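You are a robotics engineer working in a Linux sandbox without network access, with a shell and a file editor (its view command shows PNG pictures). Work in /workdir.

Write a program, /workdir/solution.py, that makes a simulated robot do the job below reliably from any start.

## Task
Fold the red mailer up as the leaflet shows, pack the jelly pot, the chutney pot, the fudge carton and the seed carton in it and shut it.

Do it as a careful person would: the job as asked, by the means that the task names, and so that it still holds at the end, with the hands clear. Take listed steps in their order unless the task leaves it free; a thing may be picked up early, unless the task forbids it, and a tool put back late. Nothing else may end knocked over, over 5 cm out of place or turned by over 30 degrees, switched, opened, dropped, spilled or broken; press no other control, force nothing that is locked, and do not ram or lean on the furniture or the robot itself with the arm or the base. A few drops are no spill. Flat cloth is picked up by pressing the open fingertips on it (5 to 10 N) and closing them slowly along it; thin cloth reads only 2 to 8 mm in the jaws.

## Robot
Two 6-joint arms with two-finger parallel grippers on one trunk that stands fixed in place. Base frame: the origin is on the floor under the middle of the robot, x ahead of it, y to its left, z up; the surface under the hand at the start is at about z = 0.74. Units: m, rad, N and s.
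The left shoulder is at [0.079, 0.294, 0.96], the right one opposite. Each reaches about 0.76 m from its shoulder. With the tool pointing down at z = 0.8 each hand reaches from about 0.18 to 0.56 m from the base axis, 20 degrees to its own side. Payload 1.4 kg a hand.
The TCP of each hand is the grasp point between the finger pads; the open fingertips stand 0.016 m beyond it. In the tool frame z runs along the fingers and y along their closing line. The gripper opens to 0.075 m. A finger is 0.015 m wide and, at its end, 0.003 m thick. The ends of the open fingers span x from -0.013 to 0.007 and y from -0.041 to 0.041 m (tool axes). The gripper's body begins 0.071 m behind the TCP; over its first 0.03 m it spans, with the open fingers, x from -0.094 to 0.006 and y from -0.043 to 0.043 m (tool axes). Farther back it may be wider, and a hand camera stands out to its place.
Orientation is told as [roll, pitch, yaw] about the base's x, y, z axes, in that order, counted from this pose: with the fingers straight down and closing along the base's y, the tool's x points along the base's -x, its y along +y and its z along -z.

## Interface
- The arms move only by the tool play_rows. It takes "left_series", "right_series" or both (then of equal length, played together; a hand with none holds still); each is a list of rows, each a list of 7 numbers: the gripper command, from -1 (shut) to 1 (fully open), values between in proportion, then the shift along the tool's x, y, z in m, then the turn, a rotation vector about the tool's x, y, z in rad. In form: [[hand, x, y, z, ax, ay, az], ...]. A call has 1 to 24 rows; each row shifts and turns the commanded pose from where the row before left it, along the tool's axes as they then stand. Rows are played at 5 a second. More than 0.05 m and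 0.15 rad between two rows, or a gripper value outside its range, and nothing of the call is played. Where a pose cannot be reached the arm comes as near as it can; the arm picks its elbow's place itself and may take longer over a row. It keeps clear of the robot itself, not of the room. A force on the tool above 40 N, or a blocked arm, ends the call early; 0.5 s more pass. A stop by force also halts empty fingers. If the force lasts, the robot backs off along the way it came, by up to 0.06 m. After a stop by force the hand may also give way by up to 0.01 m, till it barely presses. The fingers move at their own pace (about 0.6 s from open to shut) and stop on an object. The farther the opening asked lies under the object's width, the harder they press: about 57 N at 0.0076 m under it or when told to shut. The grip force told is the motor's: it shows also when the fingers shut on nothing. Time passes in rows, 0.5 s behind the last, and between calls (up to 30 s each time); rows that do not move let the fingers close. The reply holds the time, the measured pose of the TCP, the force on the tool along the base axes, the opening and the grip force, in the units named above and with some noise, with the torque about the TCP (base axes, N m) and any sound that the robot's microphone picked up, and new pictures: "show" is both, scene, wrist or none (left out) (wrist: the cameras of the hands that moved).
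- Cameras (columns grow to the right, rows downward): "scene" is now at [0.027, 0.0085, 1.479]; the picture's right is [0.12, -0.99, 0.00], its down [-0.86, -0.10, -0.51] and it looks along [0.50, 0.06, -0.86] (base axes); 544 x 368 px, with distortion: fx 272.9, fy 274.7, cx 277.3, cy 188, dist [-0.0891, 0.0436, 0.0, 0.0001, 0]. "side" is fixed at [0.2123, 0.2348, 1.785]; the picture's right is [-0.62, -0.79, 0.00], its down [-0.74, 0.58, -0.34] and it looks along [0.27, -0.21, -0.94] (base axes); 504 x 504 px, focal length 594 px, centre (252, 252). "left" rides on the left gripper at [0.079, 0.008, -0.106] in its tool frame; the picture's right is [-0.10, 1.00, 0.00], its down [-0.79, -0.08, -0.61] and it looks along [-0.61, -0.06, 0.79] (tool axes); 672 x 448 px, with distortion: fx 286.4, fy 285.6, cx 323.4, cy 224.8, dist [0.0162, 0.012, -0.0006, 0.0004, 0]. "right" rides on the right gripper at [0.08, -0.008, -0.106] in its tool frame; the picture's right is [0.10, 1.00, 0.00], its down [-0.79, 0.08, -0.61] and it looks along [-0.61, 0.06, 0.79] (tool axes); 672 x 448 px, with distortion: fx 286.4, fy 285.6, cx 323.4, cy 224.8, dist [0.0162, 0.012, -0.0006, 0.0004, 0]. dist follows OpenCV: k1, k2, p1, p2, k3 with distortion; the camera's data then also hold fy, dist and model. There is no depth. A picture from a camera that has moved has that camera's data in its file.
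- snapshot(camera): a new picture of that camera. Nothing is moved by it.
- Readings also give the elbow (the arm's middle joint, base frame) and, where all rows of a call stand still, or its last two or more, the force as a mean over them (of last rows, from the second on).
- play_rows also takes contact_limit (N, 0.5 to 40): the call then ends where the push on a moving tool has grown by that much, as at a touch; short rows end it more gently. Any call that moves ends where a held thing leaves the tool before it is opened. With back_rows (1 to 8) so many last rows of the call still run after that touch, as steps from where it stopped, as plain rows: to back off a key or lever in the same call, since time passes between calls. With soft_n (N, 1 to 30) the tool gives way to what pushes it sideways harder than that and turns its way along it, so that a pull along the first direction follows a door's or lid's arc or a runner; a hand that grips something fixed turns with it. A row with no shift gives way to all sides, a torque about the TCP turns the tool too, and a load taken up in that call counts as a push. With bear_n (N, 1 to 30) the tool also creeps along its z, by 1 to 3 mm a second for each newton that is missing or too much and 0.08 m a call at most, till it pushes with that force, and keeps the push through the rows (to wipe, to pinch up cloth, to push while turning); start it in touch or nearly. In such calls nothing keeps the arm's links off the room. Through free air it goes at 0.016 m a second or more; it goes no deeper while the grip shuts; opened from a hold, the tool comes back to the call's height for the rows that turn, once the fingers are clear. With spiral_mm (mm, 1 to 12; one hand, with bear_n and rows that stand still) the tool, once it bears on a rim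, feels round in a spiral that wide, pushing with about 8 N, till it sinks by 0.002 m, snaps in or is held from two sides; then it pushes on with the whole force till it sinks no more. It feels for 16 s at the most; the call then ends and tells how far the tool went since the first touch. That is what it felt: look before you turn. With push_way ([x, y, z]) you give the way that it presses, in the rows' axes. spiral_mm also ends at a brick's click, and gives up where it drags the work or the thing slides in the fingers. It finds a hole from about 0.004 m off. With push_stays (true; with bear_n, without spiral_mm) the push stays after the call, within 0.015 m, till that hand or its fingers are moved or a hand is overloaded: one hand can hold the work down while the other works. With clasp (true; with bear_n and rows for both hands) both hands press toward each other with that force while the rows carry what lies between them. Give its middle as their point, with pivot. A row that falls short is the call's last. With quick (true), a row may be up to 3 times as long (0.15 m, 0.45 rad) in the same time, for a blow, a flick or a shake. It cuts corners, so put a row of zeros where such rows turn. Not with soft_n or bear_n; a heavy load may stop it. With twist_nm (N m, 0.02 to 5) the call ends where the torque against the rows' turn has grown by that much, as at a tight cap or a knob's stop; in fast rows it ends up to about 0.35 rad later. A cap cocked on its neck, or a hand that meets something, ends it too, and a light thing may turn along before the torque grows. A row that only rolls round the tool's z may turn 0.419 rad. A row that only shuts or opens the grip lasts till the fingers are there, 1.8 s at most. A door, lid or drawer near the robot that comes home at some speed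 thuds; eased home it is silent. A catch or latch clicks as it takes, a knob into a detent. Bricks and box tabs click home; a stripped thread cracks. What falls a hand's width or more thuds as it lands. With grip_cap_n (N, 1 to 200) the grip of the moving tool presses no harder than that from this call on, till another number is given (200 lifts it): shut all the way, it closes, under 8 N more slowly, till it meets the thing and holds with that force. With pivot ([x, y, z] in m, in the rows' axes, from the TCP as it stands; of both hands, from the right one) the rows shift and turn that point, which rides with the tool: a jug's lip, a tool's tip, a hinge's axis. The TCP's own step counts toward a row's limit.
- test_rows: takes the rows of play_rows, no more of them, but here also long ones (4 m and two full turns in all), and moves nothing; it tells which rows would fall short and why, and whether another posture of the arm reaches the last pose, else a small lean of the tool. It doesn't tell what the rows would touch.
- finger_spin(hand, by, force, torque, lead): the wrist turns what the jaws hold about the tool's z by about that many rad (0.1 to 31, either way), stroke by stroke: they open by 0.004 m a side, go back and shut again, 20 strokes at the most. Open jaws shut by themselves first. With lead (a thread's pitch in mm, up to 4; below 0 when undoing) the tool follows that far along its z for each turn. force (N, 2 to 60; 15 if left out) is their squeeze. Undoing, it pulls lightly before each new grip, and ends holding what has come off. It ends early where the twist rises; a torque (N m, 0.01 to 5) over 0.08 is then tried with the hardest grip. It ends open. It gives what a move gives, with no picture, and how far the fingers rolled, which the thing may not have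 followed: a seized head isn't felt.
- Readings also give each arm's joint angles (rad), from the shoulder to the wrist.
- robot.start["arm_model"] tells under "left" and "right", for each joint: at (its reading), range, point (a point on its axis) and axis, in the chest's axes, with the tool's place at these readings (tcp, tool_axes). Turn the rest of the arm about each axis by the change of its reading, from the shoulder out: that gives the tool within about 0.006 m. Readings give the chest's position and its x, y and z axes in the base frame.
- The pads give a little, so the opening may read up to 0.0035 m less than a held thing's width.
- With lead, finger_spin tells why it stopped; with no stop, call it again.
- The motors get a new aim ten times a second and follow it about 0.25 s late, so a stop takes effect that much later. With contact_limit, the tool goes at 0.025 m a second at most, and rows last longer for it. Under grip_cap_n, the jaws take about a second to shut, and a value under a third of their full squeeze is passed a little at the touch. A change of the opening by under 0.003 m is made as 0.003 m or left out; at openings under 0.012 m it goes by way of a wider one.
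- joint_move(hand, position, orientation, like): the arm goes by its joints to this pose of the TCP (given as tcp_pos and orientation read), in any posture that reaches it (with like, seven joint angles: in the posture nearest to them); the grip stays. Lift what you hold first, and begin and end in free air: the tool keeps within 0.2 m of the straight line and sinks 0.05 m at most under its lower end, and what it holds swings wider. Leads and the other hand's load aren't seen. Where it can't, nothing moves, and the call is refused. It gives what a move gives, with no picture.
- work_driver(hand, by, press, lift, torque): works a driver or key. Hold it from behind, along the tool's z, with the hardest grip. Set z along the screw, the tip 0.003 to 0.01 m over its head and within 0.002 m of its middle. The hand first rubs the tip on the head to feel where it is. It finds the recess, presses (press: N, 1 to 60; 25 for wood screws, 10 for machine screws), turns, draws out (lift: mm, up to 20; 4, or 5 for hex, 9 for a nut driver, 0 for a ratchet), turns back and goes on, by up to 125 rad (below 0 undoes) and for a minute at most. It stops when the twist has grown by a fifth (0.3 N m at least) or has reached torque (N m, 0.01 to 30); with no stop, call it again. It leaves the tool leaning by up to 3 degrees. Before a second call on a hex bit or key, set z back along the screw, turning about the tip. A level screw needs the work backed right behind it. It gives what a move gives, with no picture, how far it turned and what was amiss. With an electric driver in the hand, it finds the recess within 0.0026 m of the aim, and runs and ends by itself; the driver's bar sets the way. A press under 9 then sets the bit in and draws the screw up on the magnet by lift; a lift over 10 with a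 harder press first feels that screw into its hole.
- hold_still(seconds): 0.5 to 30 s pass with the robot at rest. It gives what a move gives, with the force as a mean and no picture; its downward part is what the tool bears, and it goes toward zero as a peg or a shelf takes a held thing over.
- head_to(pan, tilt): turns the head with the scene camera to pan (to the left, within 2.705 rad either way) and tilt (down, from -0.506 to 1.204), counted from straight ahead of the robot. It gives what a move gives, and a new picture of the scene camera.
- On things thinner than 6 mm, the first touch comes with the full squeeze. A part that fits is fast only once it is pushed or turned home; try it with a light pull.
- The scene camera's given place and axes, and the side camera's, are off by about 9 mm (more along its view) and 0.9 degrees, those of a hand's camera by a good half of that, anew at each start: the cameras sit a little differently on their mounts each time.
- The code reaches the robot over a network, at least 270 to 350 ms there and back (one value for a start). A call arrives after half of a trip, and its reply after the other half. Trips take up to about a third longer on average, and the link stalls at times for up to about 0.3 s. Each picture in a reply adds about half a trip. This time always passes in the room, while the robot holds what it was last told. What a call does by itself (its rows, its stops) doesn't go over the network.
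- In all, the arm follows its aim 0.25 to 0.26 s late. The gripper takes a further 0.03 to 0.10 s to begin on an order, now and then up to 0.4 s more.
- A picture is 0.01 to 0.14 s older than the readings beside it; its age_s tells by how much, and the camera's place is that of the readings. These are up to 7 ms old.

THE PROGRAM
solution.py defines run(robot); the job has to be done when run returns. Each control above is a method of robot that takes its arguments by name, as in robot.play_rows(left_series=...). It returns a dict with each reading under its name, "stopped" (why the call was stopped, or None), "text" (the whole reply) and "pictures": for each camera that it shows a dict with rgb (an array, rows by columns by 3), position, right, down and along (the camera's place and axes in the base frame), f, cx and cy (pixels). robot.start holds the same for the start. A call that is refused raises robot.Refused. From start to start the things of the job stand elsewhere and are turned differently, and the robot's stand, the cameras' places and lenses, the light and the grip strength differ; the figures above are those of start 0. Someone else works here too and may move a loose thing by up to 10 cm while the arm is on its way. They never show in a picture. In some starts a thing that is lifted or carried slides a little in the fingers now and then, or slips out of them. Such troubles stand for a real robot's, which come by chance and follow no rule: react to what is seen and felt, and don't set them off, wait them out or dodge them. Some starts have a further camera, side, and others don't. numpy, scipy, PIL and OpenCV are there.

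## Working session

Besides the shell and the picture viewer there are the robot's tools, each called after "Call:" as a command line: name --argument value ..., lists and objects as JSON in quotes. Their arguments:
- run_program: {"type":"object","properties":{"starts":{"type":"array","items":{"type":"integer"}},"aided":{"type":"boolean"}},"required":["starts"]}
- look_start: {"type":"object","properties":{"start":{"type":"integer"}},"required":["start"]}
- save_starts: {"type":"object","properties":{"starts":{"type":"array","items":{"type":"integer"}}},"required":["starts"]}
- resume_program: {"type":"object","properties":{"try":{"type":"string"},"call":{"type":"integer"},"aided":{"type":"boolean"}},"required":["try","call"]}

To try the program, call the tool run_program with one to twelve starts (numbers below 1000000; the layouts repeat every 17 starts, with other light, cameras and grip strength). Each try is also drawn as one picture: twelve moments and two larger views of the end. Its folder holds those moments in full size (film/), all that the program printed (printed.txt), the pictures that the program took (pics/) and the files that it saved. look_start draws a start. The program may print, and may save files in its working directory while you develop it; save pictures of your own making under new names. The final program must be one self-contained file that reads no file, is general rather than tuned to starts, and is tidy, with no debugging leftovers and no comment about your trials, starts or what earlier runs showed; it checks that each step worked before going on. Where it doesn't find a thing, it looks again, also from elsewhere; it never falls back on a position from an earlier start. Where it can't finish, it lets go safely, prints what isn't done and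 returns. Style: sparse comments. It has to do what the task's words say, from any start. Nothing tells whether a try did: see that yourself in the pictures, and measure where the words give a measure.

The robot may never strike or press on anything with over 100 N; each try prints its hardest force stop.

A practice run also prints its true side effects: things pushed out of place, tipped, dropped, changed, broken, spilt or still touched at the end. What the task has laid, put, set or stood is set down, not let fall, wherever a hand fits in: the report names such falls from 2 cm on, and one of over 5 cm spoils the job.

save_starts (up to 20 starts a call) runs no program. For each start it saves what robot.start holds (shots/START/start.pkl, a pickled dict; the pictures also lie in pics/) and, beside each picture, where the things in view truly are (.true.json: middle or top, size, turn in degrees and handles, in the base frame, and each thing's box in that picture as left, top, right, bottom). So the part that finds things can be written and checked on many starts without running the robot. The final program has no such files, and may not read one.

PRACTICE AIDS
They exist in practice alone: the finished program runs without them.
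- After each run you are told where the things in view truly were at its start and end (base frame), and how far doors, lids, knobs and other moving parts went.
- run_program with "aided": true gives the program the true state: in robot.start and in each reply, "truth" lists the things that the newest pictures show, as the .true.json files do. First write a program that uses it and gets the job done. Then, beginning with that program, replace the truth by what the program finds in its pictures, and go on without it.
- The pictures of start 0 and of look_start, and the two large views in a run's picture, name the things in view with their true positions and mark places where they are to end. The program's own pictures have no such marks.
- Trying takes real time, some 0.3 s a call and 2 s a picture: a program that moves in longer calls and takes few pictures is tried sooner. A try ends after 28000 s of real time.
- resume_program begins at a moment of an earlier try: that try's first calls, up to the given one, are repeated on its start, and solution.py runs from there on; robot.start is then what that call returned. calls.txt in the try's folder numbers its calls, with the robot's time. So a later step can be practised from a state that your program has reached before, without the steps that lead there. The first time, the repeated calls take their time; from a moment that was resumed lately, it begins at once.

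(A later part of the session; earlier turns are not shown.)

```bash
cd /workdir && cat src/motion.py && cat src/job.py
```

```text
TABLE = .74
TIP = vec(0, 0, .016)
OPEN = .075
UP = vec(0, 0, 1)
FRICTION = np.radians([.17, .6, .4, .28, .37, .3])


def sd(deg):
    return np.sin(np.radians(deg))


def cd(deg):
    return np.cos(np.radians(deg))


def tool(tip, along, camera, at=TIP):
    """The TCP pose that puts the hand's point `at` on tip, with the fingers along and the camera toward camera."""
    z = unit(along)
    x = unit(camera - z * (z @ camera))
    R = np.c_[x, np.cross(z, x), z]
    return tip - R @ at, R


class Trouble(Exception):
    pass


class Arms:
    """Plays ways, lists of (position, axes) or (position, axes, opening), leading each joint by its friction."""

    def __init__(self, robot):
        self.robot, self.now = robot, robot.start
        self.aim = {h: self.pose(h) for h in SIDE}
        self.sent = dict(self.aim)
        self.lead = {h: np.zeros(6) for h in SIDE}
        self.gap = {h: min(OPEN, self.opening(h)) for h in SIDE}

    def pose(self, hand):
        return (np.array(self.now[hand + '_tcp_pos'], float),
                Rot.from_euler('xyz', self.now[hand + '_orientation']).as_matrix() @ R0)

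    def point(self, hand, at=TIP):
        p, R = self.pose(hand)
        return p + R @ at

    def joints(self, hand):
        return np.delete(self.now[hand + '_joint angles'], 2)

    def opening(self, hand):
        return self.now[hand + '_finger_gap']

    def _steps(self, ways, step, turn):
        at = {h: (*self.aim[h], self.gap[h]) for h in ways}
        out = {h: [] for h in ways}
        for k in range(max(len(w) for w in ways.values())):
            to = {h: (*w[min(k, len(w) - 1)], at[h][2])[:3] for h, w in ways.items()}
            spin = {h: logr(at[h][1].T @ to[h][1]) for h in ways}
            n = max(max(np.linalg.norm(to[h][0] - at[h][0]) / step, np.linalg.norm(spin[h]) / turn) for h in ways)
            n = max(1, int(np.ceil(n - 1e-6)))
            for h in ways:
                (p, R, _), (p1, R1, gap) = at[h], to[h]
                a, b = p + R @ TIP, p1 + R1 @ TIP
                for f in np.arange(1, n + 1) / n:
                    Rf = R @ rotv(spin[h] * f)
                    out[h].append((a + (b - a) * f - Rf @ TIP, Rf, gap))
            at = to
        return out

    def _row(self, hand, p, R, gap):
        q = ik(hand, p, R)[0]
        self.lead[hand] = np.clip(self.lead[hand] + np.clip(2 * (q - ik(hand, *self.aim[hand])[0]), -FRICTION, FRICTION),
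                                  -FRICTION, FRICTION)
        (pa, Ra), (pb, Rb), (p0, R0_) = fk(hand, q), fk(hand, q + self.lead[hand]), self.sent[hand]
        shift, spin = R0_.T @ (p + pb - pa - p0), logr(R0_.T @ Rb @ Ra.T @ R)
        shift, spin = [v * min(1, most / (np.linalg.norm(v) + 1e-9)) for v, most in ((shift, .049), (spin, .148))]
        self.aim[hand], self.gap[hand], self.sent[hand] = (p, R), gap, (p0 + R0_ @ shift, R0_ @ rotv(spin))
        return [float(a) for a in (np.clip(2 * gap / OPEN - 1, -1, 1), *shift, *spin)]

    def play(self, ways, step=.033, turn=.125, carrying=False, **options):
        """True if every row was played."""
        steps, k = self._steps(ways, step, turn), 0
        while k < len(next(iter(steps.values()))):
            series = {h + '_series': [self._row(h, *r) for r in rows[k:k + 24]] for h, rows in steps.items()}
            self.now = self.robot.play_rows(**series, **options)
            k += 24
            if self.now['stopped'] or 'out of reach' in self.now['text']:
                for h in ways:
                    self.aim[h] = self.sent[h] = self.pose(h)
                    self.lead[h] = np.zeros(6)
                slip = re.search(r'in row (\d+)[^:]*: the held thing left', self.now['text'])
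                if carrying or not slip:
                    return False
                k += int(slip[1]) - 25
        return True

    def settle(self, *hands, within=.002):
        """Makes up, in free air, for what the hands stand off their aims."""
        for _ in range(2):
            off = {h: self.aim[h] for h in hands
                   if np.linalg.norm(self.aim[h][0] + self.aim[h][1] @ TIP - self.point(h)) > within}
            if not off:
                return
            for h in off:
                self.aim[h], self.sent[h] = self.pose(h), fk(h, ik(h, *self.pose(h))[0] + self.lead[h])
            self.play({h: [to, to] for h, to in off.items()})

    def move(self, hand, *way, **options):
        return self.play({hand: list(way)}, **options)

    def swing(self, hand, to, start=None):
        """A way to a pose along which the joints turn evenly."""
        q0, q1 = ik(hand, *(start or self.aim[hand])[:2])[0], ik(hand, *to[:2])[0]
        n = int(np.abs(q1 - q0).max() / .13) + 1
        return [(*fk(hand, q0 + (q1 - q0) * i / n), *to[2:]) for i in range(1, n)] + [to]

    def raised(self, hand, by):
        p, R = self.pose(hand)
        return p + UP * by, R

    def push(self, hand):
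        """The force that the fingertips put on things, from how far the joints lag."""
        q = self.joints(hand)
        trust = 1 / vec(.45, 1.2, .6, .07, .07, .05)
        J = jacobian(hand, q, self.point(hand))[:3].T * trust[:, None]
        return np.linalg.lstsq(J, KP * (ik(hand, *self.sent[hand])[0] - self.lead[hand] - q) * trust, rcond=None)[0]


BACK = vec(-1, 0, 0)
U, V = vec(1, 0, 0), vec(0, 1, 0)
OTHER = {'left': 'right', 'right': 'left'}


def _blank_depth(cell=.002):
    mask = np.zeros((260, 260), np.uint8)
    for _, _, _, poly in PANELS.values():
        cv2.fillPoly(mask, [np.round((poly + (.26, .16)) / cell).astype(np.int32)], 1)
    return cv2.distanceTransform(mask, cv2.DIST_L2, 5) * cell


DEPTH = _blank_depth()


def depth_on_blank(uv):
    i = np.clip(np.round((uv[..., :2] + (.26, .16)) / .002).astype(int), 0, 259)
    return DEPTH[i[..., 1], i[..., 0]]


def rest(hand):
    return tool(vec(.3, .33 * SIDE[hand], TABLE + .2), -UP, BACK)


def pressing(hand, tip):
    out = vec(tip[0] - .06, tip[1] - .3 * SIDE[hand], 0)
    far = np.clip((np.linalg.norm(out) - .4) / .15, 0, 1)
    return tool(tip, vec(0, -.25 * SIDE[hand], -1) + .5 * far * unit(out), BACK)


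class Job:
    def __init__(self, robot):
        self.robot, self.arms = robot, Arms(robot)
        self.box = None
        self.near_edge = .25

    def pose(self, tip, along, camera, at=TIP):
        """A hand pose given in the mailer's frame."""
        m = self.box
        return tool(m.world(tip), m.R @ np.asarray(along, float), m.R @ np.asarray(camera, float), at)

    def clear(self, *hands, lift=.06):
        a = self.arms
        ways = {h: [a.raised(h, lift)] for h in hands}
        a.play({h: w + a.swing(h, rest(h), w[0]) for h, w in ways.items()})

    def strokes(self, shift, turn):
        """Two fingertip paths that drag the blank by shift and turn; the tips slip, so they go twice as far."""
        m, n = self.box, 6
        grid = np.array([(u, v, 0) for u in np.arange(-.21, .22, .02) for v in np.arange(-.1, .28, .02)])
        path = [m.world(grid[depth_on_blank(grid) > .012])]
        ok = np.ones(len(path[0]), bool)
        for i in range(n):
            o = m.o + shift * i / n
            path.append((path[-1] - o) @ rz(2 * turn / n).T + o + 2 * shift / n)
            after = Mailer(m.o + shift * (i + 1) / n, m.yaw + turn * (i + 1) / n)
            ok &= (depth_on_blank(after.local(path[-1])) > .015) & (path[-1][:, 0] > self.near_edge + .02)
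        path = np.array(path)[:, ok & (path[0][:, 0] > self.near_edge + .02)]
        path = path[:, np.linalg.norm(path[-1] - path[0], axis=1) < .2]
        can = {h: path[:, [all(ik(h, *pressing(h, p + UP * z))[1] > .08 for p in path[::3, k] for z in (0, .06))
                           for k in range(path.shape[1])]] for h in SIDE}
        if not can['left'].size or not can['right'].size:
            return None
        d = can['left'][:, :, None] - can['right'][:, None]
        apart = np.linalg.norm(d, axis=3).min(0)
        centre = np.linalg.norm((can['left'][0, :, None] + can['right'][0, None]) / 2 - m.world((0, .05, 0)), axis=2)
        score = np.where((d[..., 1].min(0) > .12) & (apart > .17), np.minimum(apart, .26) - .5 * centre, -1)
        i, j = np.unravel_index(score.argmax(), score.shape)
        return None if score[i, j] < 0 else {'left': can['left'][:, i], 'right': can['right'][:, j]}

    def drag(self, o, yaw):
        a = self.arms
        for _ in range(12):
            self.look()
            shift, turn = o - self.box.o, wrap(yaw - self.box.yaw, 180)
            if np.linalg.norm(shift) < .012 and abs(turn) < 4:
                return
            for part in (1, .75, .55, .4, .3, .2, .12):
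                paths = self.strokes(shift * part, turn * part)
                if paths:
                    break
            else:
                raise Trouble('no way to drag the blank')
            a.play({h: a.swing(h, (*pressing(h, p[0] + UP * .05), 0)) for h, p in paths.items()})
            ways = {}
            for h, p in paths.items():
                end = p[-1] + .012 * unit(p[-1] - p[-2])
                ways[h] = [pressing(h, q - UP * .009) for q in (*p[:-1], end)] + [pressing(h, p[-1] + UP * .05)]
            a.play(ways, step=.015)
        raise Trouble('the blank does not come into place')
```

```bash
cd /workdir && cat src/fold.py && cat src/walls.py && cat src/pack.py
```

```text
def leaning(out, tilt):
    """The direction of fingers that come from the side `out`, tilted from the vertical."""
    return -out * sd(tilt) - UP * cd(tilt)


def behind(out, hinge, r, angle, off=0.):
    """A point at r from a hinge of the base, off behind a wall that stands at this angle."""
    return out * (hinge + r * cd(angle) + off * sd(angle)) + UP * (CARD / 2 + r * sd(angle) - off * cd(angle))


class Folding(Job):
    def pad(self, out, side, tip, tilt, gap=.07, forward=0, finger=1):
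        """The open hand with its outer (1) or inner (-1) fingertip at tip."""
        along = leaning(out, tilt) * cd(forward) - side * sd(forward)
        return (*self.pose(tip + finger * (UP * sd(tilt) - out * cd(tilt)) * gap / 2, along, side), gap)

    def hold(self, hand, tip, along, camera, force=17, via=()):
        a = self.arms
        first, *rest_ = [self.pose(p, along, camera) for p in (*via, tip + UP * .04, tip + UP * .015)]
        a.move(hand, *a.swing(hand, (*first, 0)), *rest_)
        a.settle(hand)
        at = self.pose(tip, along, camera)
        a.move(hand, at, loaded(hand, *at, self.box.world(tip), -UP * force), step=.01)
        say(self, 'hold', [hand])  #D

    def prise(self, hand, out, side, hinge, size, upto, force, forward=0):
        """Lifts a flat flap by friction on its edge till its creases keep it off the table."""
        a = self.arms

        def at(r, angle, dz=0., along=0., down=0.):
            tip = behind(out, hinge, r, angle, CARD / 2) + UP * dz
            p, R, gap = self.pad(out, side, tip, 16 - 1.3 * angle, forward=forward)
            push = -along * (out * cd(angle) + UP * sd(angle)) - down * UP
            return (*loaded(hand, p, R, self.box.world(tip), self.box.R @ push), gap)

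        a.move(hand, *a.swing(hand, at(size + .012, 0, .04)), at(size + .012, 0, .012))
        a.settle(hand)
        a.move(hand, at(size + .012, 0, down=3), at(size - .012, 0, down=3), at(size - .005, 0, along=force, down=4), step=.006)
        say(self, 'push', [hand])  #D
        a.move(hand, *[at(size - .005, x, along=force) for x in np.linspace(0, upto, 9)], step=.012)
        say(self, 'up', [hand])  #D
        a.now = self.robot.hold_still(seconds=3)
        say(self, 'wait', [hand])  #D
        a.move(hand, at(size + .025, upto), step=.02)
        say(self, 'off', [hand])  #D

    def wait(self, seconds):
        self.arms.now = self.robot.hold_still(seconds=seconds)

    def release(self, hand, by=.05):
        a = self.arms
        a.move(hand, a.raised(hand, .004), a.raised(hand, by), step=.02)

    def raise_lid(self, f, b, near):
        a = self.arms
        self.hold(f, vec(0, -.025, CARD), leaning(-V, 47), near)
        self.look()
        self.prise(b, V, near, .059, .2255, 32, 6)
        a.move(b, self.pad(V, near, V * .31 + UP * .04, 48), self.pad(V, near, V * .303 + UP * .012, 48))
        a.settle(b)
        a.move(b, self.pad(V, near, V * .303, 48), self.pad(V, near, V * .25, 48), step=.008)
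        say(self, 'under', [b])  #D
        arc = [self.pad(V, near, behind(V, .059, .19, x, .003), min(48, 98 - .8 * x)) for x in range(10, 91, 10)]
        a.move(b, *arc, step=.025)
        self.wait(4)
        say(self, 'raised', [b])  #D
        a.move(b, *arc[:3:-1], self.pad(V, near, behind(V, .059, .26, 45), 45), step=.025)
        self.release(f, .03)
        say(self, 'out', [b])  #D

    def front_wall(self, f, b, near):
        a = self.arms

        def on_lid(r, angle):
            return (*self.pose(behind(V, .059, r, angle, -.005), leaning(V, 25) - .2 * near, near), 0)

        def under(r, angle):
            return self.pose(behind(-V, .059, r, angle, .005), leaning(-V, 55), near)

        a.play({f: [self.pose(vec(0, -.15, .04), leaning(-V, 55), near), self.pose(vec(0, -.15, .012), leaning(-V, 55), near)],
                b: [on_lid(.26, 45), on_lid(.26, 62), on_lid(.15, 75)]})
        self.look()
        a.move(b, *[on_lid(.15, x) for x in (60, 45, 30, 15)], step=.015)
        say(self, 'tipped')  #D
        a.move(f, self.pose(vec(0, -.082, .008), leaning(-V, 55), near), step=.015)
        say(self, 'under', [f])  #D
        a.move(b, *[on_lid(.15, x) for x in (30, 50, 75)], step=.015)
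        self.look()
        self.hold(b, vec(0, .003, CARD), leaning(V, 25) - .15 * near, near)
        self.look()
        for x in (45, 90, 120, 150):
            a.move(f, *[under(.042, y) for y in (x - 30, x - 15, x)], step=.01)
            say(self, f'a{x}')  #D
        self.wait(6)
        say(self, 'waited')  #D
        a.move(f, under(.042, 120), under(.042, 90), under(.045, 60), under(.09, 40), step=.012)
        self.release(b, .09)
        say(self, 'front')  #D

    def back_wall(self, f, b, near):
        a = self.arms

        def under(r, angle, tilt):
            return self.pose(behind(V, .059, r, angle, .005), leaning(V, tilt), near)

        a.move(b, under(.15, 75, 25), under(.27, 62, 30), under(.28, 35, 50), under(.25, 22, 55), under(.13, 30, 55))
        self.look()
        self.hold(f, vec(0, .01, CARD), leaning(-V, 25) - .15 * near, near, via=[vec(0, -.1, .1), vec(0, -.01, .09)])
        self.look()
        a.move(b, under(.11, 55, 55), under(.1, 75, 52), under(.09, 100, 42), under(.09, 108, 40), step=.015)
        self.wait(3)
        say(self, 'second')  #D
        a.move(b, under(.1, 75, 52), under(.11, 50, 55), step=.015)
        self.release(f, .08)
        a.move(f, *[self.pose(p, leaning(-V, 55), near) for p in (vec(0, -.09, .08), vec(0, -.09, .02), vec(0, -.067, .008))])
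        say(self, 'block')  #D
        for x in (80, 100, 125, 145, 162):
            a.move(b, under(.06, x, np.clip(130 - .8 * x, 15, 52)), step=.012)
            say(self, f'a{x}')  #D
        self.wait(6)
        say(self, 'waited')  #D
        a.move(b, under(.06, 125, 30), under(.07, 90, 45), under(.11, 55, 55), step=.015)
        a.move(f, self.pose(vec(0, -.12, .04), leaning(-V, 50), near))
        say(self, 'back')  #D


def slant(s, lean, forward):
    """Fingers that come from the mailer's side s and from its front, by these angles."""
    return -s * U * np.tan(np.radians(lean)) + V * np.tan(np.radians(forward)) - UP


class Walls(Folding):
    def side(self, hand):
        return -SIDE[hand]

    def pinch(self, hand, tip, along, camera, via=(), force=6, gap=.045):
        a = self.arms
        first, *others = [(*self.pose(p, along, camera), gap) for p in (*via, tip + UP * .06)]
        a.move(hand, *a.swing(hand, first), *others)
        a.settle(hand)
        at = self.pose(tip, along, camera)
        a.move(hand, (*at, gap), step=.02)
        a.move(hand, (*at, .012), (*at, .012), (*at, 0), (*at, 0), (*at, 0))
        if force:
            a.move(hand, loaded(hand, *at, self.box.world(tip), -UP * force))
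        say(self, 'pinch', [hand])  #D

    def unpinch(self, hand, gap=.04, by=.07):
        a = self.arms
        at = a.pose(hand)
        a.move(hand, at, (*at, gap), (*at, gap), (*at, gap), a.raised(hand, by), step=.02)

    def hold_front(self, hand):
        s = self.side(hand)
        self.pinch(hand, vec(s * .055, -.061, .027), slant(s, 33, 0), s * U)

    def turn(self, hand, o, yaw):
        a, s = self.arms, self.side(hand)
        high = slant(s, 45, 0)
        a.move(hand, *[self.pose(p, d, s * U) for p, d in ((vec(0, .17, .15), slant(s, 30, -35)), (vec(0, .15, .28), high), (vec(0, -.05, .27), high))])
        tip, along = vec(0, -.063, .027), slant(s, 18, 0)
        self.pinch(hand, tip, along, s * U, via=[vec(0, -.063, .13)], force=0)
        m, way = self.box, []
        for f in np.linspace(0, 1, 8):
            self.box = Mailer(m.o + f * (o - m.o), m.yaw + f * wrap(yaw - m.yaw, 180), m.ang)
            way.append(self.pose(tip + UP * .002, along, s * U))
        a.move(hand, *way, self.pose(tip, along, s * U), turn=.08)
        say(self, 'turned', [hand])  #D
        self.unpinch(hand)

    def ear(self, hand, wall, camera, stages, hold):
        a, s, t = self.arms, self.side(hand), 1 if wall == 'back' else -1
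        R, shift = frames(self.box.ang)[wall]

        def at(angle, lean, forward, r=.035, z=.025, up=0.):
            tip = vec(s * (.1 + r * cd(angle) + .005 * sd(angle)), t * (.059 + z), CARD / 2 + r * sd(angle) - .005 * cd(angle))
            return (*self.pose(R @ tip + shift + UP * up, slant(s, lean, forward), camera), 0)

        a.move(hand, *a.swing(hand, at(*stages[0], r=.085, up=.04)), at(*stages[0], r=.075))
        a.settle(hand)
        a.move(hand, *[at(*x) for x in stages], step=.012)
        say(self, 'ear', [hand])  #D
        self.wait(hold)
        back = [x for x in stages[::-1] if x[0] > .45 * stages[-1][0] - 5]
        a.move(hand, *[at(*x) for x in back], at(*back[-1], r=.06, up=.01), at(*back[-1], r=.09, up=.05), step=.02)
        say(self, 'off', [hand])  #D

    def ears(self, hand):
        s = self.side(hand)
        self.ear(hand, 'back', -V, ((-25, 48, 0), (0, 48, 0), (30, 48, 10), (60, 48, 25), (80, 48, 40), (95, 48, 45)), 2)
        self.arms.move(hand, self.pose(vec(s * .22, -.01, .1), slant(s, 40, 30), s * U - V))
        self.ear(hand, 'back', s * U, ((20, 45, 35), (45, 40, 32), (70, 35, 28), (90, 30, 28), (115, 25, 28), (140, 20, 28), (152, 20, 28)), 5)
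        self.ear(hand, 'front', s * U, ((-25, 30, 15), (0, 30, 15), (22, 30, 12), (45, 30, 8), (68, 28, 5), (90, 25, 3), (115, 22, 0), (140, 20, 0), (152, 20, 0)), 5)

    def right_walls(self, hand):
        """Sets the held front wall upright and pushes the back wall up from behind."""
        a, s, holder, m = self.arms, self.side(hand), OTHER[hand], self.box
        turn, pivot = rotv(-m.R @ U * np.radians(89 - m.ang['front'])), m.world(-.059 * V)
        a.move(holder, (pivot + turn @ (a.aim[holder][0] - pivot), turn @ a.aim[holder][1]))

        def at(u, v, z=.09):
            return (*self.pose(vec(s * u, v, z), slant(s, 48, 0), -V), 0)

        a.move(hand, *a.swing(hand, at(.22, .11, .12)), at(.1, .115))
        a.move(hand, at(.1, .035), step=.012)
        say(self, 'righted')  #D
        self.wait(1)
        a.move(hand, at(.1, .1), step=.008)
        a.move(hand, at(.22, .11, .12))
        self.robot.snapshot(camera='scene')  #D
        say(self, 'let go')  #D

    def tipped(self, pose, out, angle):
        """A holding hand's pose with the mailer's side `out` raised by that angle."""
        m = self.box
        turn, pivot = rotv(m.R @ np.cross(out, UP) * np.radians(angle)), m.world(-out * .16)
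        return pivot + turn @ (pose[0] - pivot) + UP * .004, turn @ pose[1]

    def side_wall(self, hand):
        a, out, holder = self.arms, self.side(hand) * U, OTHER[hand]

        def inner(tip, tilt, gap, force=0 * U, forward=28):
            p, R, gap = self.pad(out, -V, tip, tilt, gap, forward, -1)
            return (*loaded(hand, p, R, self.box.world(tip), self.box.R @ force), gap)

        def rolled(bend, tilt, gap, push):
            normal = out * cd(bend) + UP * sd(bend)
            tip = (out * (.103 - .0068 * sd(bend / 2) - .038 * sd(bend)) + .003 * normal
                   + UP * (.0597 + .0068 * cd(bend / 2) + .038 * cd(bend)))
            return inner(tip, tilt, gap, -push * (UP * sd(bend) + out * max(0, cd(bend))))

        a.move(hand, *a.swing(hand, inner(out * .25 + UP * .06, 48, 0, forward=10)), inner(out * .245 + UP * .008, 48, 0, forward=10))
        a.settle(hand)
        down, level = a.aim[holder], a.pose(holder)
        a.move(holder, level, self.tipped(level, out, 4.5), self.tipped(level, out, 4.5), step=.01)
        say(self, 'tipped')  #D
        a.move(hand, inner(out * .208 + UP * .008, 48, 0, forward=10), step=.012)
        say(self, 'under')  #D
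        a.move(holder, level, down, step=.01)
        say(self, 'down')  #D
        self.look()
        a.move(hand, *[inner(behind(out, .103, .1, x, .005), 48 - x / 20, x / 90 * .04, 1.3 * (UP * cd(x) - out * sd(x)), 10 + x / 5)
                       for x in (15, 30, 45, 60, 75, 90)], step=.012)
        say(self, 'upright', [hand])  #D
        self.look()
        a.move(hand, *[rolled(*x) for x in ((22, 42, .055, 3), (45, 40, .06, 3), (68, 35, .06, 3), (90, 30, .058, 3),
                                            (112, 18, .049, 4), (135, 6, .04, 6))], step=.008)
        say(self, 'rolled', [hand])  #D

        def astride(z, tilt, gap, down=0):
            tip = out * .1045 + UP * z
            p, R, gap = self.pad(out, -V, tip, tilt, gap, 28)
            return (*loaded(hand, p, R, self.box.world(tip), -UP * down), gap)

        a.move(hand, astride(.026, 0, .032, 7), astride(.017, 0, .028, 7), astride(.017, 0, .028, 7), step=.006)
        say(self, 'deep', [hand])  #D
        z = self.box.local(a.point(hand))[2]
        for tilt, gap in ((0, .028), (4, .022), (9, .016), (9, .011), (4, 0), (0, 0)):
            a.move(hand, astride(z, tilt, gap), astride(z, tilt, gap))
            say(self, f'{tilt} {gap}', [hand])  #D
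        self.unpinch(hand, .03, .065)
        self.hold(hand, out * .0985 + UP * .063, slant(0, 0, 28), -V, force=19)
        self.wait(1)
        self.release(hand, .03)

    def hold_side(self, hand):
        self.pinch(hand, vec(self.side(hand) * .0995, -.01, .032), slant(0, 0, 28), -V, force=8)


# hand, length, width, height, place in the tray, tilt of the fingers
GOODS = {'jelly pot': ('left', .044, .044, .032, (-.046, .027), 33),
         'chutney pot': ('left', .044, .044, .032, (-.046, -.02), 25),
         'fudge carton': ('right', .06, .034, .02, (.052, .004), 28),
         'seed carton': ('right', .056, .038, .018, (.003, .004), 28)}
GRASP = vec(-.002, 0, .008)


def room(hand, p, R):
    """How freely the arm stands at a pose, clear of its joints' ends and of the trunk; below 0 it can't."""
    q, free = ik(hand, p, R)
    pts = np.vstack(hand_hulls(p, R, OPEN)[4:] + arm_hulls(hand, q)[2:])
    trunk = np.maximum(pts[:, 0] - .185, np.abs(pts[:, 2] - .885) - .07).min()
    return min(free - .04, 10 * trunk)


def gripping(point, heading, tilt):
    ahead = vec(cd(heading), sd(heading), 0)
    return tool(point, ahead * sd(tilt) - UP * cd(tilt), -ahead, GRASP)


class Packing(Walls):
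    def lean_lid(self, hand):
        a, s = self.arms, self.side(hand)

        def at(angle, r=.09):
            tip = vec(s * .04, .0575 + r * sd(angle), .06 + r * cd(angle))
            return (*self.pose(tip, slant(s, 20, 62), -V), 0)

        a.move(hand, *a.swing(hand, at(-40, .11)), at(-20), *[at(x) for x in (0, 20, 42)], step=.02)
        self.wait(2)
        say(self, 'leant', [hand])  #D
        a.move(hand, at(20), at(-10), at(-40, .11), step=.025)

    def take(self, name, spot, yaw):
        a, (hand, length, width, height, _, tilt) = self.arms, GOODS[name]
        point = vec(*spot[:2], TABLE + .004 + .45 * height)
        radial = np.degrees(np.arctan2(spot[1] - .3 * SIDE[hand], spot[0] - .06))
        headings = radial + np.arange(-90, 91, 15) if length == width else (yaw, yaw + 180)
        heading = max(headings, key=lambda h: min(.3, *[room(hand, *gripping(point + UP * z, h, tilt)) for z in (0, .1)])
                      - .001 * abs(wrap(h - radial, 180)))

        def at(z, gap):
            return (*gripping(point + UP * z, heading, tilt), gap)

        a.move(hand, *a.swing(hand, at(.1, OPEN)), at(.04, OPEN))
        a.settle(hand)
        a.move(hand, at(0, OPEN), at(0, OPEN), step=.02)
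        a.move(hand, *[at(0, 0)] * 3, grip_cap_n=14)
        a.move(hand, at(.03, 0), at(.12, 0), carrying=True)
        say(self, 'took', [hand])  #D

    def put(self, name):
        a, (hand, length, width, height, place, tilt) = self.arms, GOODS[name]
        point = self.box.world((*place, CARD + .004 + .45 * height))

        def at(z, gap):
            return (*gripping(point + UP * z, self.box.yaw + 90, tilt), gap)

        a.move(hand, *a.swing(hand, (at(.13, 0)[0] - self.box.R @ V * .04 + UP * .01 + self.box.R @ U * self.side(hand) * .1 - self.box.R @ V * .02, *at(0, 0)[1:])), (at(.12, 0)[0] - self.box.R @ V * .04, *at(0, 0)[1:]), at(.075, 0), carrying=True)
        a.settle(hand)
        a.move(hand, at(.02, 0), at(-.003, 0), at(-.003, 0), step=.015, carrying=True)
        say(self, 'down', [hand])  #D
        a.move(hand, *[at(-.001, width + .008)] * 3)
        a.move(hand, at(.03, width + .008), at(.11, width + .008), step=.025)
        say(self, 'put', [hand])  #D
```

```bash
cd /workdir && cat src/kin.py && cat src/model.py && cat src/track.py
```

```text
import re

import numpy as np
import cv2
from scipy.spatial.transform import Rotation as Rot

R0 = np.diag([-1., 1., -1.])
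SIDE = {'left': 1., 'right': -1.}
Q_LO = np.array([-2.583, -1.536, 0.035, -1.536, 0.035, -2.059])
Q_HI = np.array([3.019, 2.059, 3.054, 1.536, 3.107, 2.059])


def vec(*a):
    return np.array(a, float)


def unit(v):
    v = np.asarray(v, float)
    return v / np.linalg.norm(v)


def rotv(v):
    return cv2.Rodrigues(np.asarray(v, float))[0]


def logr(R):
    return Rot.from_matrix(R).as_rotvec()


def rx(deg):
    return rotv([np.radians(deg), 0, 0])


def ry(deg):
    return rotv([0, np.radians(deg), 0])


def rz(deg):
    return rotv([0, 0, np.radians(deg)])


def wrap(a, half=np.pi):
    return (a + half) % (2 * half) - half


def fk(hand, q, links=False):
    s = SIDE[hand]
    pts = [(.06, .3 * s, .96), (.08, .3 * s, .96), (.08, .3 * s, 1.224), (.325, .3 * s, 1.284),
           (.399, .3 * s, 1.284), (.399, .3 * s, 1.284)]
    axes = [(0, 0, -s), (0, 1, 0), (0, 1, 0), (0, 1, 0), (0, 0, s), (-s, 0, 0)]
    R, t, out = np.eye(3), np.zeros(3), []
    for p, a, d in zip(pts, axes, np.asarray(q) - [0, 0, np.pi / 2, 0, np.pi / 2, 0]):
        p, J = np.array(p), rotv(np.array(a) * d)
        out.append((R @ p + t, R @ np.array(a, float)))
        t = t + R @ (p - J @ p)
        R = R @ J
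    pose = R @ vec(.5653, .3 * s, 1.24) + t, R @ np.array([[0, 0, 1.], [0, 1, 0], [-1, 0, 0]])
    return (*pose, out) if links else pose


def ik(hand, p, R):
    """Joint angles for a TCP pose and the least room left to a joint's end (rad, below 0: out of reach)."""
    s = SIDE[hand]
    w = p + R @ vec(-.044, 0, -.1663) - vec(.06, .3 * s, .96)
    az = np.arctan2(w[1], w[0])
    T = rotv([0, 0, -az]) @ R
    z = T[:, 2]
    side = np.arcsin(np.clip(z[1], -1, 1))
    pitch = np.arctan2(-z[2], z[0])
    X = rotv([0, 0, -side]) @ rotv([0, -pitch, 0]) @ T[:, 1]
    roll = np.arctan2(X[2], X[1])
    r, h = np.hypot(w[0], w[1]) - .02 - .074 * np.cos(pitch), w[2] + .074 * np.sin(pitch)
    a, b, d = .264, np.hypot(.245, .06), np.hypot(r, h)
    over = max(0., d - (a + b))
    d = min(d, a + b - 1e-9)
    q2 = np.arctan2(r, h) - np.arccos(np.clip((a * a + d * d - b * b) / (2 * a * d), -1, 1))
    q3 = np.pi - np.arccos(np.clip((a * a + b * b - d * d) / (2 * a * b), -1, 1)) + np.arctan2(.06, .245)
    q = vec(-s * az, q2, q3, pitch - q2 - q3 + np.pi / 2, np.pi / 2 + s * side, -s * roll)
    room = min((q - Q_LO).min(), (Q_HI - q).min(), q3 - .45 - 10 * over)
    return q, room


def jacobian(hand, q, point):
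    links = fk(hand, q, True)[2]
    return np.array([np.r_[np.cross(a, point - o), a] for o, a in links]).T


KP = vec(80, 80, 80, 10, 10, 10)


def loaded(hand, p, R, point, force):
    """The command under which the soft arm stands at p, R while its point pushes with that force."""
    q = ik(hand, p, R)[0]
    return fk(hand, q + jacobian(hand, q, point)[:3].T @ force / KP)


# The mailer. Its frame: u to the right, v toward the lid, w up from the table.
CARD = .003


def _mirror(half):
    return half + [(-u, v) for u, v in reversed(half)]


def _panels():
    notch = [(10.5 * np.sin(a), -116.5 + 10.5 * np.cos(a)) for a in np.radians([15, 45, 70, 90])]
    corner = [(62 + 25 * np.cos(a), 259.5 + 25 * np.sin(a)) for a in np.radians([0, 22, 45, 68, 90])]
    ear = [(100, 62.5), (149, 62.5), (154, 66), (154, 99.5), (128.5, 113.5), (100, 115.5)]
    out = {'base': (None, (0, 0), (1, 0), _mirror([(103, -59), (103, 59)])),
           'front': ('base', (0, -59), (-1, 0), _mirror(notch + [(100, -116.5), (100, -59)])),
           'back': ('base', (0, 59), (1, 0), _mirror([(100, 59), (100, 117.2)])),
           'lid': ('back', (0, 117.2), (1, 0), _mirror([(92, 117.2), (92, 232)])),
           'tuck': ('lid', (0, 232), (1, 0), _mirror([(87, 232)] + corner))}
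    for s, n in ((1, 'R'), (-1, 'L')):
        for name, parent, at, poly in (
                ('fear', 'front', 100, [(u, -v) for u, v in ear]),
                ('bear', 'back', 100, ear),
                ('outer', 'base', 103, [(103, -60.5), (161.2, -60.5), (161.2, 60.5), (103, 60.5)]),
                ('top', 'outer' + n, 161.2, [(161.2, -56.5), (168, -56.5), (168, 56.5), (161.2, 56.5)]),
                ('inner', 'top' + n, 168, [(168, -56), (222.5, -53.5), (222.5, 53.5), (168, 56)]),
                ('wing', 'lid', 92, [(92, 119.5), (102, 123), (112, 131), (122, 142), (133, 157), (140, 170),
                                     (140, 208), (92, 225)])):
            out[name + n] = (parent, (s * at, 0), (0, -s), [(s * u, v) for u, v in poly])
    table = {}
    for name, (parent, at, axis, poly) in out.items():
        poly = np.array(poly, float) / 1000
        if cv2.contourArea(poly.astype(np.float32), True) < 0:
            poly = poly[::-1]
        table[name] = (parent, vec(at[0] / 1000, at[1] / 1000, CARD / 2), vec(*axis, 0), poly)
    return table


PANELS = _panels()
NAMES = list(PANELS)
HINGES = NAMES[1:]
SLOTS = [np.array([(s * .093, t * .019), (s * .098, t * .019), (s * .098, t * .043), (s * .093, t * .043)])
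         for s in (1, -1) for t in (1, -1)]


def frames(ang):
    """Each panel's turn and shift from the flat blank, for hinge angles in degrees."""
    out = {'base': (np.eye(3), np.zeros(3))}
    for name in HINGES:
        parent, at, axis, _ = PANELS[name]
        R, t = out[parent]
        J = rotv(axis * np.radians(ang.get(name, 0.)))
        out[name] = (R @ J, t + R @ (at - J @ at))
    return out


def inside(poly, pts):
    a, b = poly, np.roll(poly, -1, 0)
    x, y = pts[:, :1], pts[:, 1:2]
    cross = ((a[:, 1] > y) != (b[:, 1] > y)) & (
        x < a[:, 0] + (y - a[:, 1]) * (b[:, 0] - a[:, 0]) / (b[:, 1] - a[:, 1] + 1e-12))
    return cross.sum(1) % 2 == 1


def _cut_edges(step=.004):
    """Points on the blank's cut edges: panel, place, outward normal."""
    rows = []
    loops = [(k, PANELS[n][3], 1) for k, n in enumerate(NAMES)]
    loops += [(0, p if cv2.contourArea(p.astype(np.float32), True) > 0 else p[::-1], -1) for p in SLOTS]
    for k, poly, sign in loops:
        for a, b in zip(poly, np.roll(poly, -1, 0)):
            size = np.linalg.norm(b - a)
            n = max(1, int(size / step))
            out = sign * vec(b[1] - a[1], a[0] - b[0]) / size
            for p in a + np.outer((np.arange(n) + .5) / n, b - a):
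                beyond = (p + .0007 * out)[None]
                if sign < 0 or not any(inside(PANELS[m][3], beyond)[0] for m in NAMES):
                    if not (abs(p[0]) > .22 and .017 < abs(p[1]) < .045):
                        rows.append((k, *p, *out))
    rows = np.array(rows)
    return rows[:, 0].astype(int), rows[:, 1:3], rows[:, 3:]


EDGE_PANEL, EDGE_AT, EDGE_OUT = _cut_edges()


def hidden(F, eye, pts, own):
    """Which points (mailer frame) another panel hides from the eye."""
    hid = np.zeros(len(pts), bool)
    for k, name in enumerate(NAMES):
        R, t = F[name]
        e, P = R.T @ (eye - t), (pts - t) @ R
        for w in (.0002, CARD - .0002):
            f = (w - e[2]) / (P[:, 2] - e[2] + 1e-12)
            sel = np.flatnonzero((f > 0) & (f < .999) & (own != k) & ~hid)
            if len(sel):
                hid[sel] = inside(PANELS[name][3], e[:2] + f[sel, None] * (P[sel, :2] - e[:2]))
    return hid


class View:
    """A picture with its camera; R and p may be corrected afterwards."""

    def __init__(self, pic):
        self.rgb = np.asarray(pic['rgb'])
        U, _, Vt = np.linalg.svd(np.c_[pic['right'], pic['down'], pic['along']])
        self.R, self.p = U @ Vt, np.array(pic['position'], float)
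        self.f = vec(pic['f'], pic.get('fy', pic['f']))
        self.c = vec(pic['cx'], pic['cy']) - .5
        self.k = np.array(pic.get('dist', np.zeros(5)), float)
        self.h, self.w = self.rgb.shape[:2]
        self.img = cv2.GaussianBlur(self.rgb.astype(np.float32), (0, 0), .6)

    def pixels(self, Q):
        xy = Q[:, :2] / np.maximum(Q[:, 2:], 1e-3)
        r2 = np.minimum((xy ** 2).sum(1, keepdims=True), 3.)
        k1, k2, p1, p2, k3 = self.k
        tang = 2 * xy * (xy @ vec(p2, p1))[:, None] + r2 * vec(p2, p1)
        return (xy * (1 + r2 * (k1 + r2 * (k2 + r2 * k3))) + tang) * self.f + self.c

    def project(self, P):
        return self.pixels((np.atleast_2d(P) - self.p) @ self.R)

    def rays(self, px):
        K = np.array([[self.f[0], 0, self.c[0]], [0, self.f[1], self.c[1]], [0, 0, 1]])
        xy = cv2.undistortPointsIter(np.asarray(px, float).reshape(-1, 1, 2), K, self.k, None, None,
                                     (3, 30, 1e-9)).reshape(-1, 2)
        return np.c_[xy, np.ones(len(xy))]

    def on_level(self, px, z):
        d = self.rays(px) @ self.R.T
        return self.p + d * ((z - self.p[2]) / d[:, 2:])

    def sees(self, px, rim=3):
        return (px[..., 0] > rim) & (px[..., 0] < self.w - 1 - rim) & (px[..., 1] > rim) & (px[..., 1] < self.h - 1 - rim)

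    def sample(self, px, img=None):
        px = px.astype(np.float32)
        return cv2.remap(self.img if img is None else img, px[..., 0], px[..., 1], cv2.INTER_LINEAR,
                         borderMode=cv2.BORDER_REPLICATE)


def redness(c):
    return np.log((c[..., 0] + 6) / (c[..., 1] + 6))


def finger_apex(view, guess):
    """The top of a grey finger's outline near a pixel, or None."""
    x0, y0 = int(guess[0]) - 45, int(guess[1]) - 45
    c = view.img[y0:y0 + 105, x0:x0 + 90]
    tint = np.log((c[..., 0] + 6) / (c[..., 2] + 6))
    grey = cv2.morphologyEx((tint < .36).astype(np.uint8), cv2.MORPH_OPEN, np.ones((2, 2)))
    _, lab = cv2.connectedComponents(grey)
    ids, count = np.unique(lab[-1][lab[-1] > 0], return_counts=True)
    if not len(ids):
        return None
    body = lab == ids[count.argmax()]
    top = np.flatnonzero(body.any(1))[0]
    if top < 8 or top > 85 or not 2 < body[top + 6].sum() < 16 or not 9 < body[top + 18].sum() < 32:
        return None
    mid = int(np.flatnonzero(body[top + 2]).mean())
    if not 12 <= mid <= 77:
        return None
    warm = (c[..., 0] - c[..., 2])[top - 7:top + 9, mid - 12:mid + 13]
    around = warm[~(cv2.dilate(body.astype(np.uint8), np.ones((5, 5)))[top - 7:top + 9, mid - 12:mid + 13] > 0)]
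    back, core = np.median(around), np.percentile(warm[11:], 8)
    if back - core < 20 or np.percentile(around, 5) < core + .55 * (back - core):
        return None
    fine = cv2.resize(warm, None, fx=8, fy=8, interpolation=cv2.INTER_CUBIC) < (back + core) / 2
    rows = np.flatnonzero(fine.sum(1) >= 16)
    if not len(rows):
        return None
    xs = np.nonzero(fine[rows[0]:rows[0] + 24])[1]
    return vec(x0 + mid - 12 + (xs.mean() + .5) / 8 - .5, y0 + top - 7 + rows[0] / 8 - .5)


def camera_shift(view, p, R, gap):
    """How far the hand camera truly sits from its told place (tool axes), from the two open fingertips."""
    tips = np.array([p + R @ (APEX + vec(0, s * (gap / 2 + APEX_SIDE), 0)) for s in (-1, 1)])
    px = [finger_apex(view, g) for g in view.project(tips)]
    if px[0] is None or px[1] is None:
        return None
    A, b = np.zeros((3, 3)), np.zeros(3)
    for d, t in zip(view.rays(px) @ view.R.T, tips):
        N = np.eye(3) - np.outer(unit(d), unit(d))
        A, b = A + N, b + N @ t
    shift = R.T @ (np.linalg.solve(A, b) - view.p)
    return shift if np.linalg.norm(shift) < .025 else None


APEX, APEX_SIDE = vec(.004, 0, .016), .0016


def hand_hulls(p, R, gap):
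    """Convex pieces that cover a gripper with its camera."""
    out = []
    for s in (-1, 1):
        rings = [[(x, s * (gap / 2 + y), z) for x in xs for y in (0, thick)] for xs, thick, z in
                 (((.005, -.005), .003, .016), ((.006, -.028), .008, -.008), ((.006, -.075), .028, -.06))]
        out += [rings[0] + rings[1], rings[1] + rings[2]]
    wide = max(.045, gap / 2 + .028)
    for xs, ys, zs in (((-.1, .008), (-wide, wide), (-.092, -.056)), ((-.075, -.013), (-.031, .031), (-.2, -.09)),
                       ((.07, .105), (-.022, .022), (-.135, -.1)), ((-.02, .08), (-.012, .012), (-.14, -.118))):
        out.append([(x, y, z) for x in xs for y in ys for z in zs])
    return [p + np.array(h) @ R.T for h in out]


def arm_hulls(hand, q):
    links = fk(hand, q, True)[2]
    ball = np.array([(x, y, z) for x in (-1, 0, 1) for y in (-1, 0, 1) for z in (-1, 0, 1) if x or y or z], float)
    ball /= np.linalg.norm(ball, axis=1, keepdims=True)
    return [np.r_[links[i][0] + ball * r, links[i + 1][0] + ball * r] for i, r in ((1, .06), (2, .065), (3, .058))]


def cover(view, hulls, grow):
    mask = np.zeros((view.h, view.w), np.uint8)
    for h in hulls:
        Q = (h - view.p) @ view.R
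        Q = Q[Q[:, 2] > .02]
        if len(Q) > 2:
            cv2.fillConvexPoly(mask, cv2.convexHull(np.clip(view.pixels(Q), -3000, 3000).astype(np.int32)), 1)
    return cv2.dilate(mask, np.ones((2 * grow + 1,) * 2, np.uint8)) > 0


class Mailer:
    def __init__(self, o, yaw, ang=None):
        self.o, self.yaw, self.ang = np.array(o, float), float(yaw), dict(ang or {})

    @property
    def R(self):
        return rz(self.yaw)

    def copy(self):
        return Mailer(self.o, self.yaw, self.ang)

    def world(self, pts):
        return self.o + np.asarray(pts, float) @ self.R.T

    def local(self, pts):
        return (np.asarray(pts, float) - self.o) @ self.R


def place(F, panel, flat):
    R, t = np.array([F[n][0] for n in NAMES]), np.array([F[n][1] for n in NAMES])
    return np.einsum('nij,nj->ni', R[panel], flat) + t[panel]


def match_edges(view, m, reach, skip=()):
    """Looks for the end of the red across each visible cut edge."""
    F, eye = frames(m.ang), m.local(view.p)
    up = np.array([(F[n][0].T @ (eye - F[n][1]))[2] > CARD / 2 for n in NAMES])
    flat = np.c_[EDGE_AT, CARD * up[EDGE_PANEL]]
    P = place(F, EDGE_PANEL, flat)
    px = view.project(m.world(P))
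    across = view.project(m.world(place(F, EDGE_PANEL, flat + .003 * np.c_[EDGE_OUT, 0 * flat[:, 0]]))) - px
    along = view.project(m.world(place(F, EDGE_PANEL, flat + .003 * np.c_[-EDGE_OUT[:, 1], EDGE_OUT[:, 0], 0 * flat[:, 0]]))) - px
    n = np.c_[along[:, 1], -along[:, 0]] / (np.linalg.norm(along, axis=1, keepdims=True) + 1e-9)
    width = (n * across).sum(1)
    n *= np.sign(width)[:, None]
    ok = view.sees(px, 5) & (np.abs(width) > .12 * np.linalg.norm(along, axis=1))
    ok &= ((m.world(P) - view.p) @ view.R[:, 2] > .04) & ~np.isin(EDGE_PANEL, [NAMES.index(k) for k in skip])
    idx = np.flatnonzero(ok)
    idx = idx[~view.blind[px[idx, 1].astype(int), px[idx, 0].astype(int)]]
    idx = idx[~hidden(F, eye, P[idx], EDGE_PANEL[idx])]
    if not len(idx):
        return None
    px, n = px[idx], n[idx]
    s = np.arange(-reach - 4, reach + 4.1, .5)
    line = px[:, None] + s[:, None] * n[:, None]
    col = view.sample(line)
    red = np.clip((redness(col) - view.red_from) / .25 + .5, 0, 1)
    run = np.cumsum(red, 1)
    i = np.arange(8, len(s) - 8)
    score = (run[:, i - 1] - run[:, i - 7]) / 6 - (run[:, i + 3] - run[:, i]) / 3
    best = (score * np.exp(-.25 * (s[i] / max(reach, 3)) ** 2)).argmax(1)
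    k, j = np.arange(len(idx)), i[best]
    a, b = col[k, j - 5], col[k, j + 4]
    mix = ((col[k[:, None], j[:, None] + np.arange(-5, 5)] - b[:, None]) * (a - b)[:, None]).sum(2)
    mix = np.clip(mix / (((a - b) ** 2).sum(1)[:, None] + 1e-6), 0, 1)
    found = px + (s[j] - 2.75 + .5 * mix.sum(1))[:, None] * n
    good = (score[k, best] > .5) & view.sees(found)
    at = np.clip(found, 0, [view.w - 1, view.h - 1]).astype(int)
    good &= ~view.blind[at[:, 1], at[:, 0]]
    return dict(panel=EDGE_PANEL[idx][good], flat=flat[idx][good], px=found[good], n=n[good], tried=EDGE_PANEL[idx])


def fit(m, views, pose_sd=None, ang_sd=None, reaches=(14, 8, 4, 3), skip=()):
    """Fits the mailer (pose_sd: m, deg; ang_sd: deg by hinge) and each view's pose (view.sd: m, deg) to the edges."""
    m0, ang_sd = m.copy(), ang_sd or {}
    hinges = list(ang_sd)
    own = [pose_sd[0], pose_sd[0], pose_sd[1]] if pose_sd else [1e-6] * 3
    sd = np.array(own + [ang_sd[k] for k in hinges] + [x for v in views for x in [v.sd[0]] * 3 + [v.sd[1]] * 3])
    n0 = 3 + len(hinges)
    base = [(v.p.copy(), v.R.copy()) for v in views]

    def mailer(x):
        return Mailer(m0.o + [x[0], x[1], 0], m0.yaw + x[2],
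                      {**m0.ang, **{k: m0.ang.get(k, 0.) + d for k, d in zip(hinges, x[3:n0])}})

    def aim(i, y):
        v, (p, R) = views[i], base[i]
        turn = rotv(np.radians(y[3:]))
        v.p, v.R = v.pivot + turn @ (p - v.pivot) + y[:3], turn @ R

    def points(x, ms):
        mm = mailer(x)
        F = frames(mm.ang)
        return [None if e is None else mm.world(place(F, e['panel'], e['flat'])) for e in ms]

    def miss(v, e, P):
        return ((v.project(P) - e['px']) * e['n']).sum(1)

    x, H, ms = np.zeros(len(sd)), np.diag(1 / sd ** 2), []
    for reach in reaches:
        ms = [match_edges(v, mailer(x), reach, skip) for v in views]
        ms = [e if e is not None and len(e['px']) else None for e in ms]
        for scale in (reach / 2, reach / 4, max(reach / 8, .6)):
            H, g = np.diag(1 / sd ** 2), x / sd ** 2
            P = points(x, ms)
            moved = [points(x + np.eye(len(x))[k] * sd[k] * 1e-3, ms) for k in range(n0)]
            for i, (v, e) in enumerate(zip(views, ms)):
                if e is None:
                    continue
                at = np.arange(n0 + 6 * i, n0 + 6 * i + 6)
                r = miss(v, e, P[i])
                J = [miss(v, e, q[i]) - r for q in moved]
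                for k in at:
                    aim(i, (x + np.eye(len(x))[k] * sd[k] * 1e-3)[at])
                    J.append(miss(v, e, P[i]) - r)
                at = np.r_[np.arange(n0), at]
                J = np.array(J).T / (sd[at] * 1e-3)
                w = 1 / (1 + (r / scale) ** 2) ** 2 / max(scale, 1.5) ** 2
                H[np.ix_(at, at)] += J.T @ (J * w[:, None])
                g[at] += J.T @ (r * w)
                e['miss'] = r
            x = x - np.linalg.solve(H, g)
            for i in range(len(views)):
                aim(i, x[n0 + 6 * i:n0 + 6 * i + 6])
    out = mailer(x)
    spread = np.sqrt(np.diag(np.linalg.inv(H)))
    out.spread = dict(zip(['x', 'y', 'yaw'] + hinges, spread))
    out.hits, out.tried = np.zeros(len(NAMES)), np.zeros(len(NAMES))
    for i, (v, e) in enumerate(zip(views, ms)):
        v.match, v.spread = e, spread[n0 + 6 * i:n0 + 6 * i + 6]
        if e is not None:
            out.hits += np.bincount(e['panel'][np.abs(e['miss']) < 1.5], minlength=len(NAMES))
            out.tried += np.bincount(e['tried'], minlength=len(NAMES))
    out.cost = float((x ** 2 / sd ** 2).sum())
    return out
```

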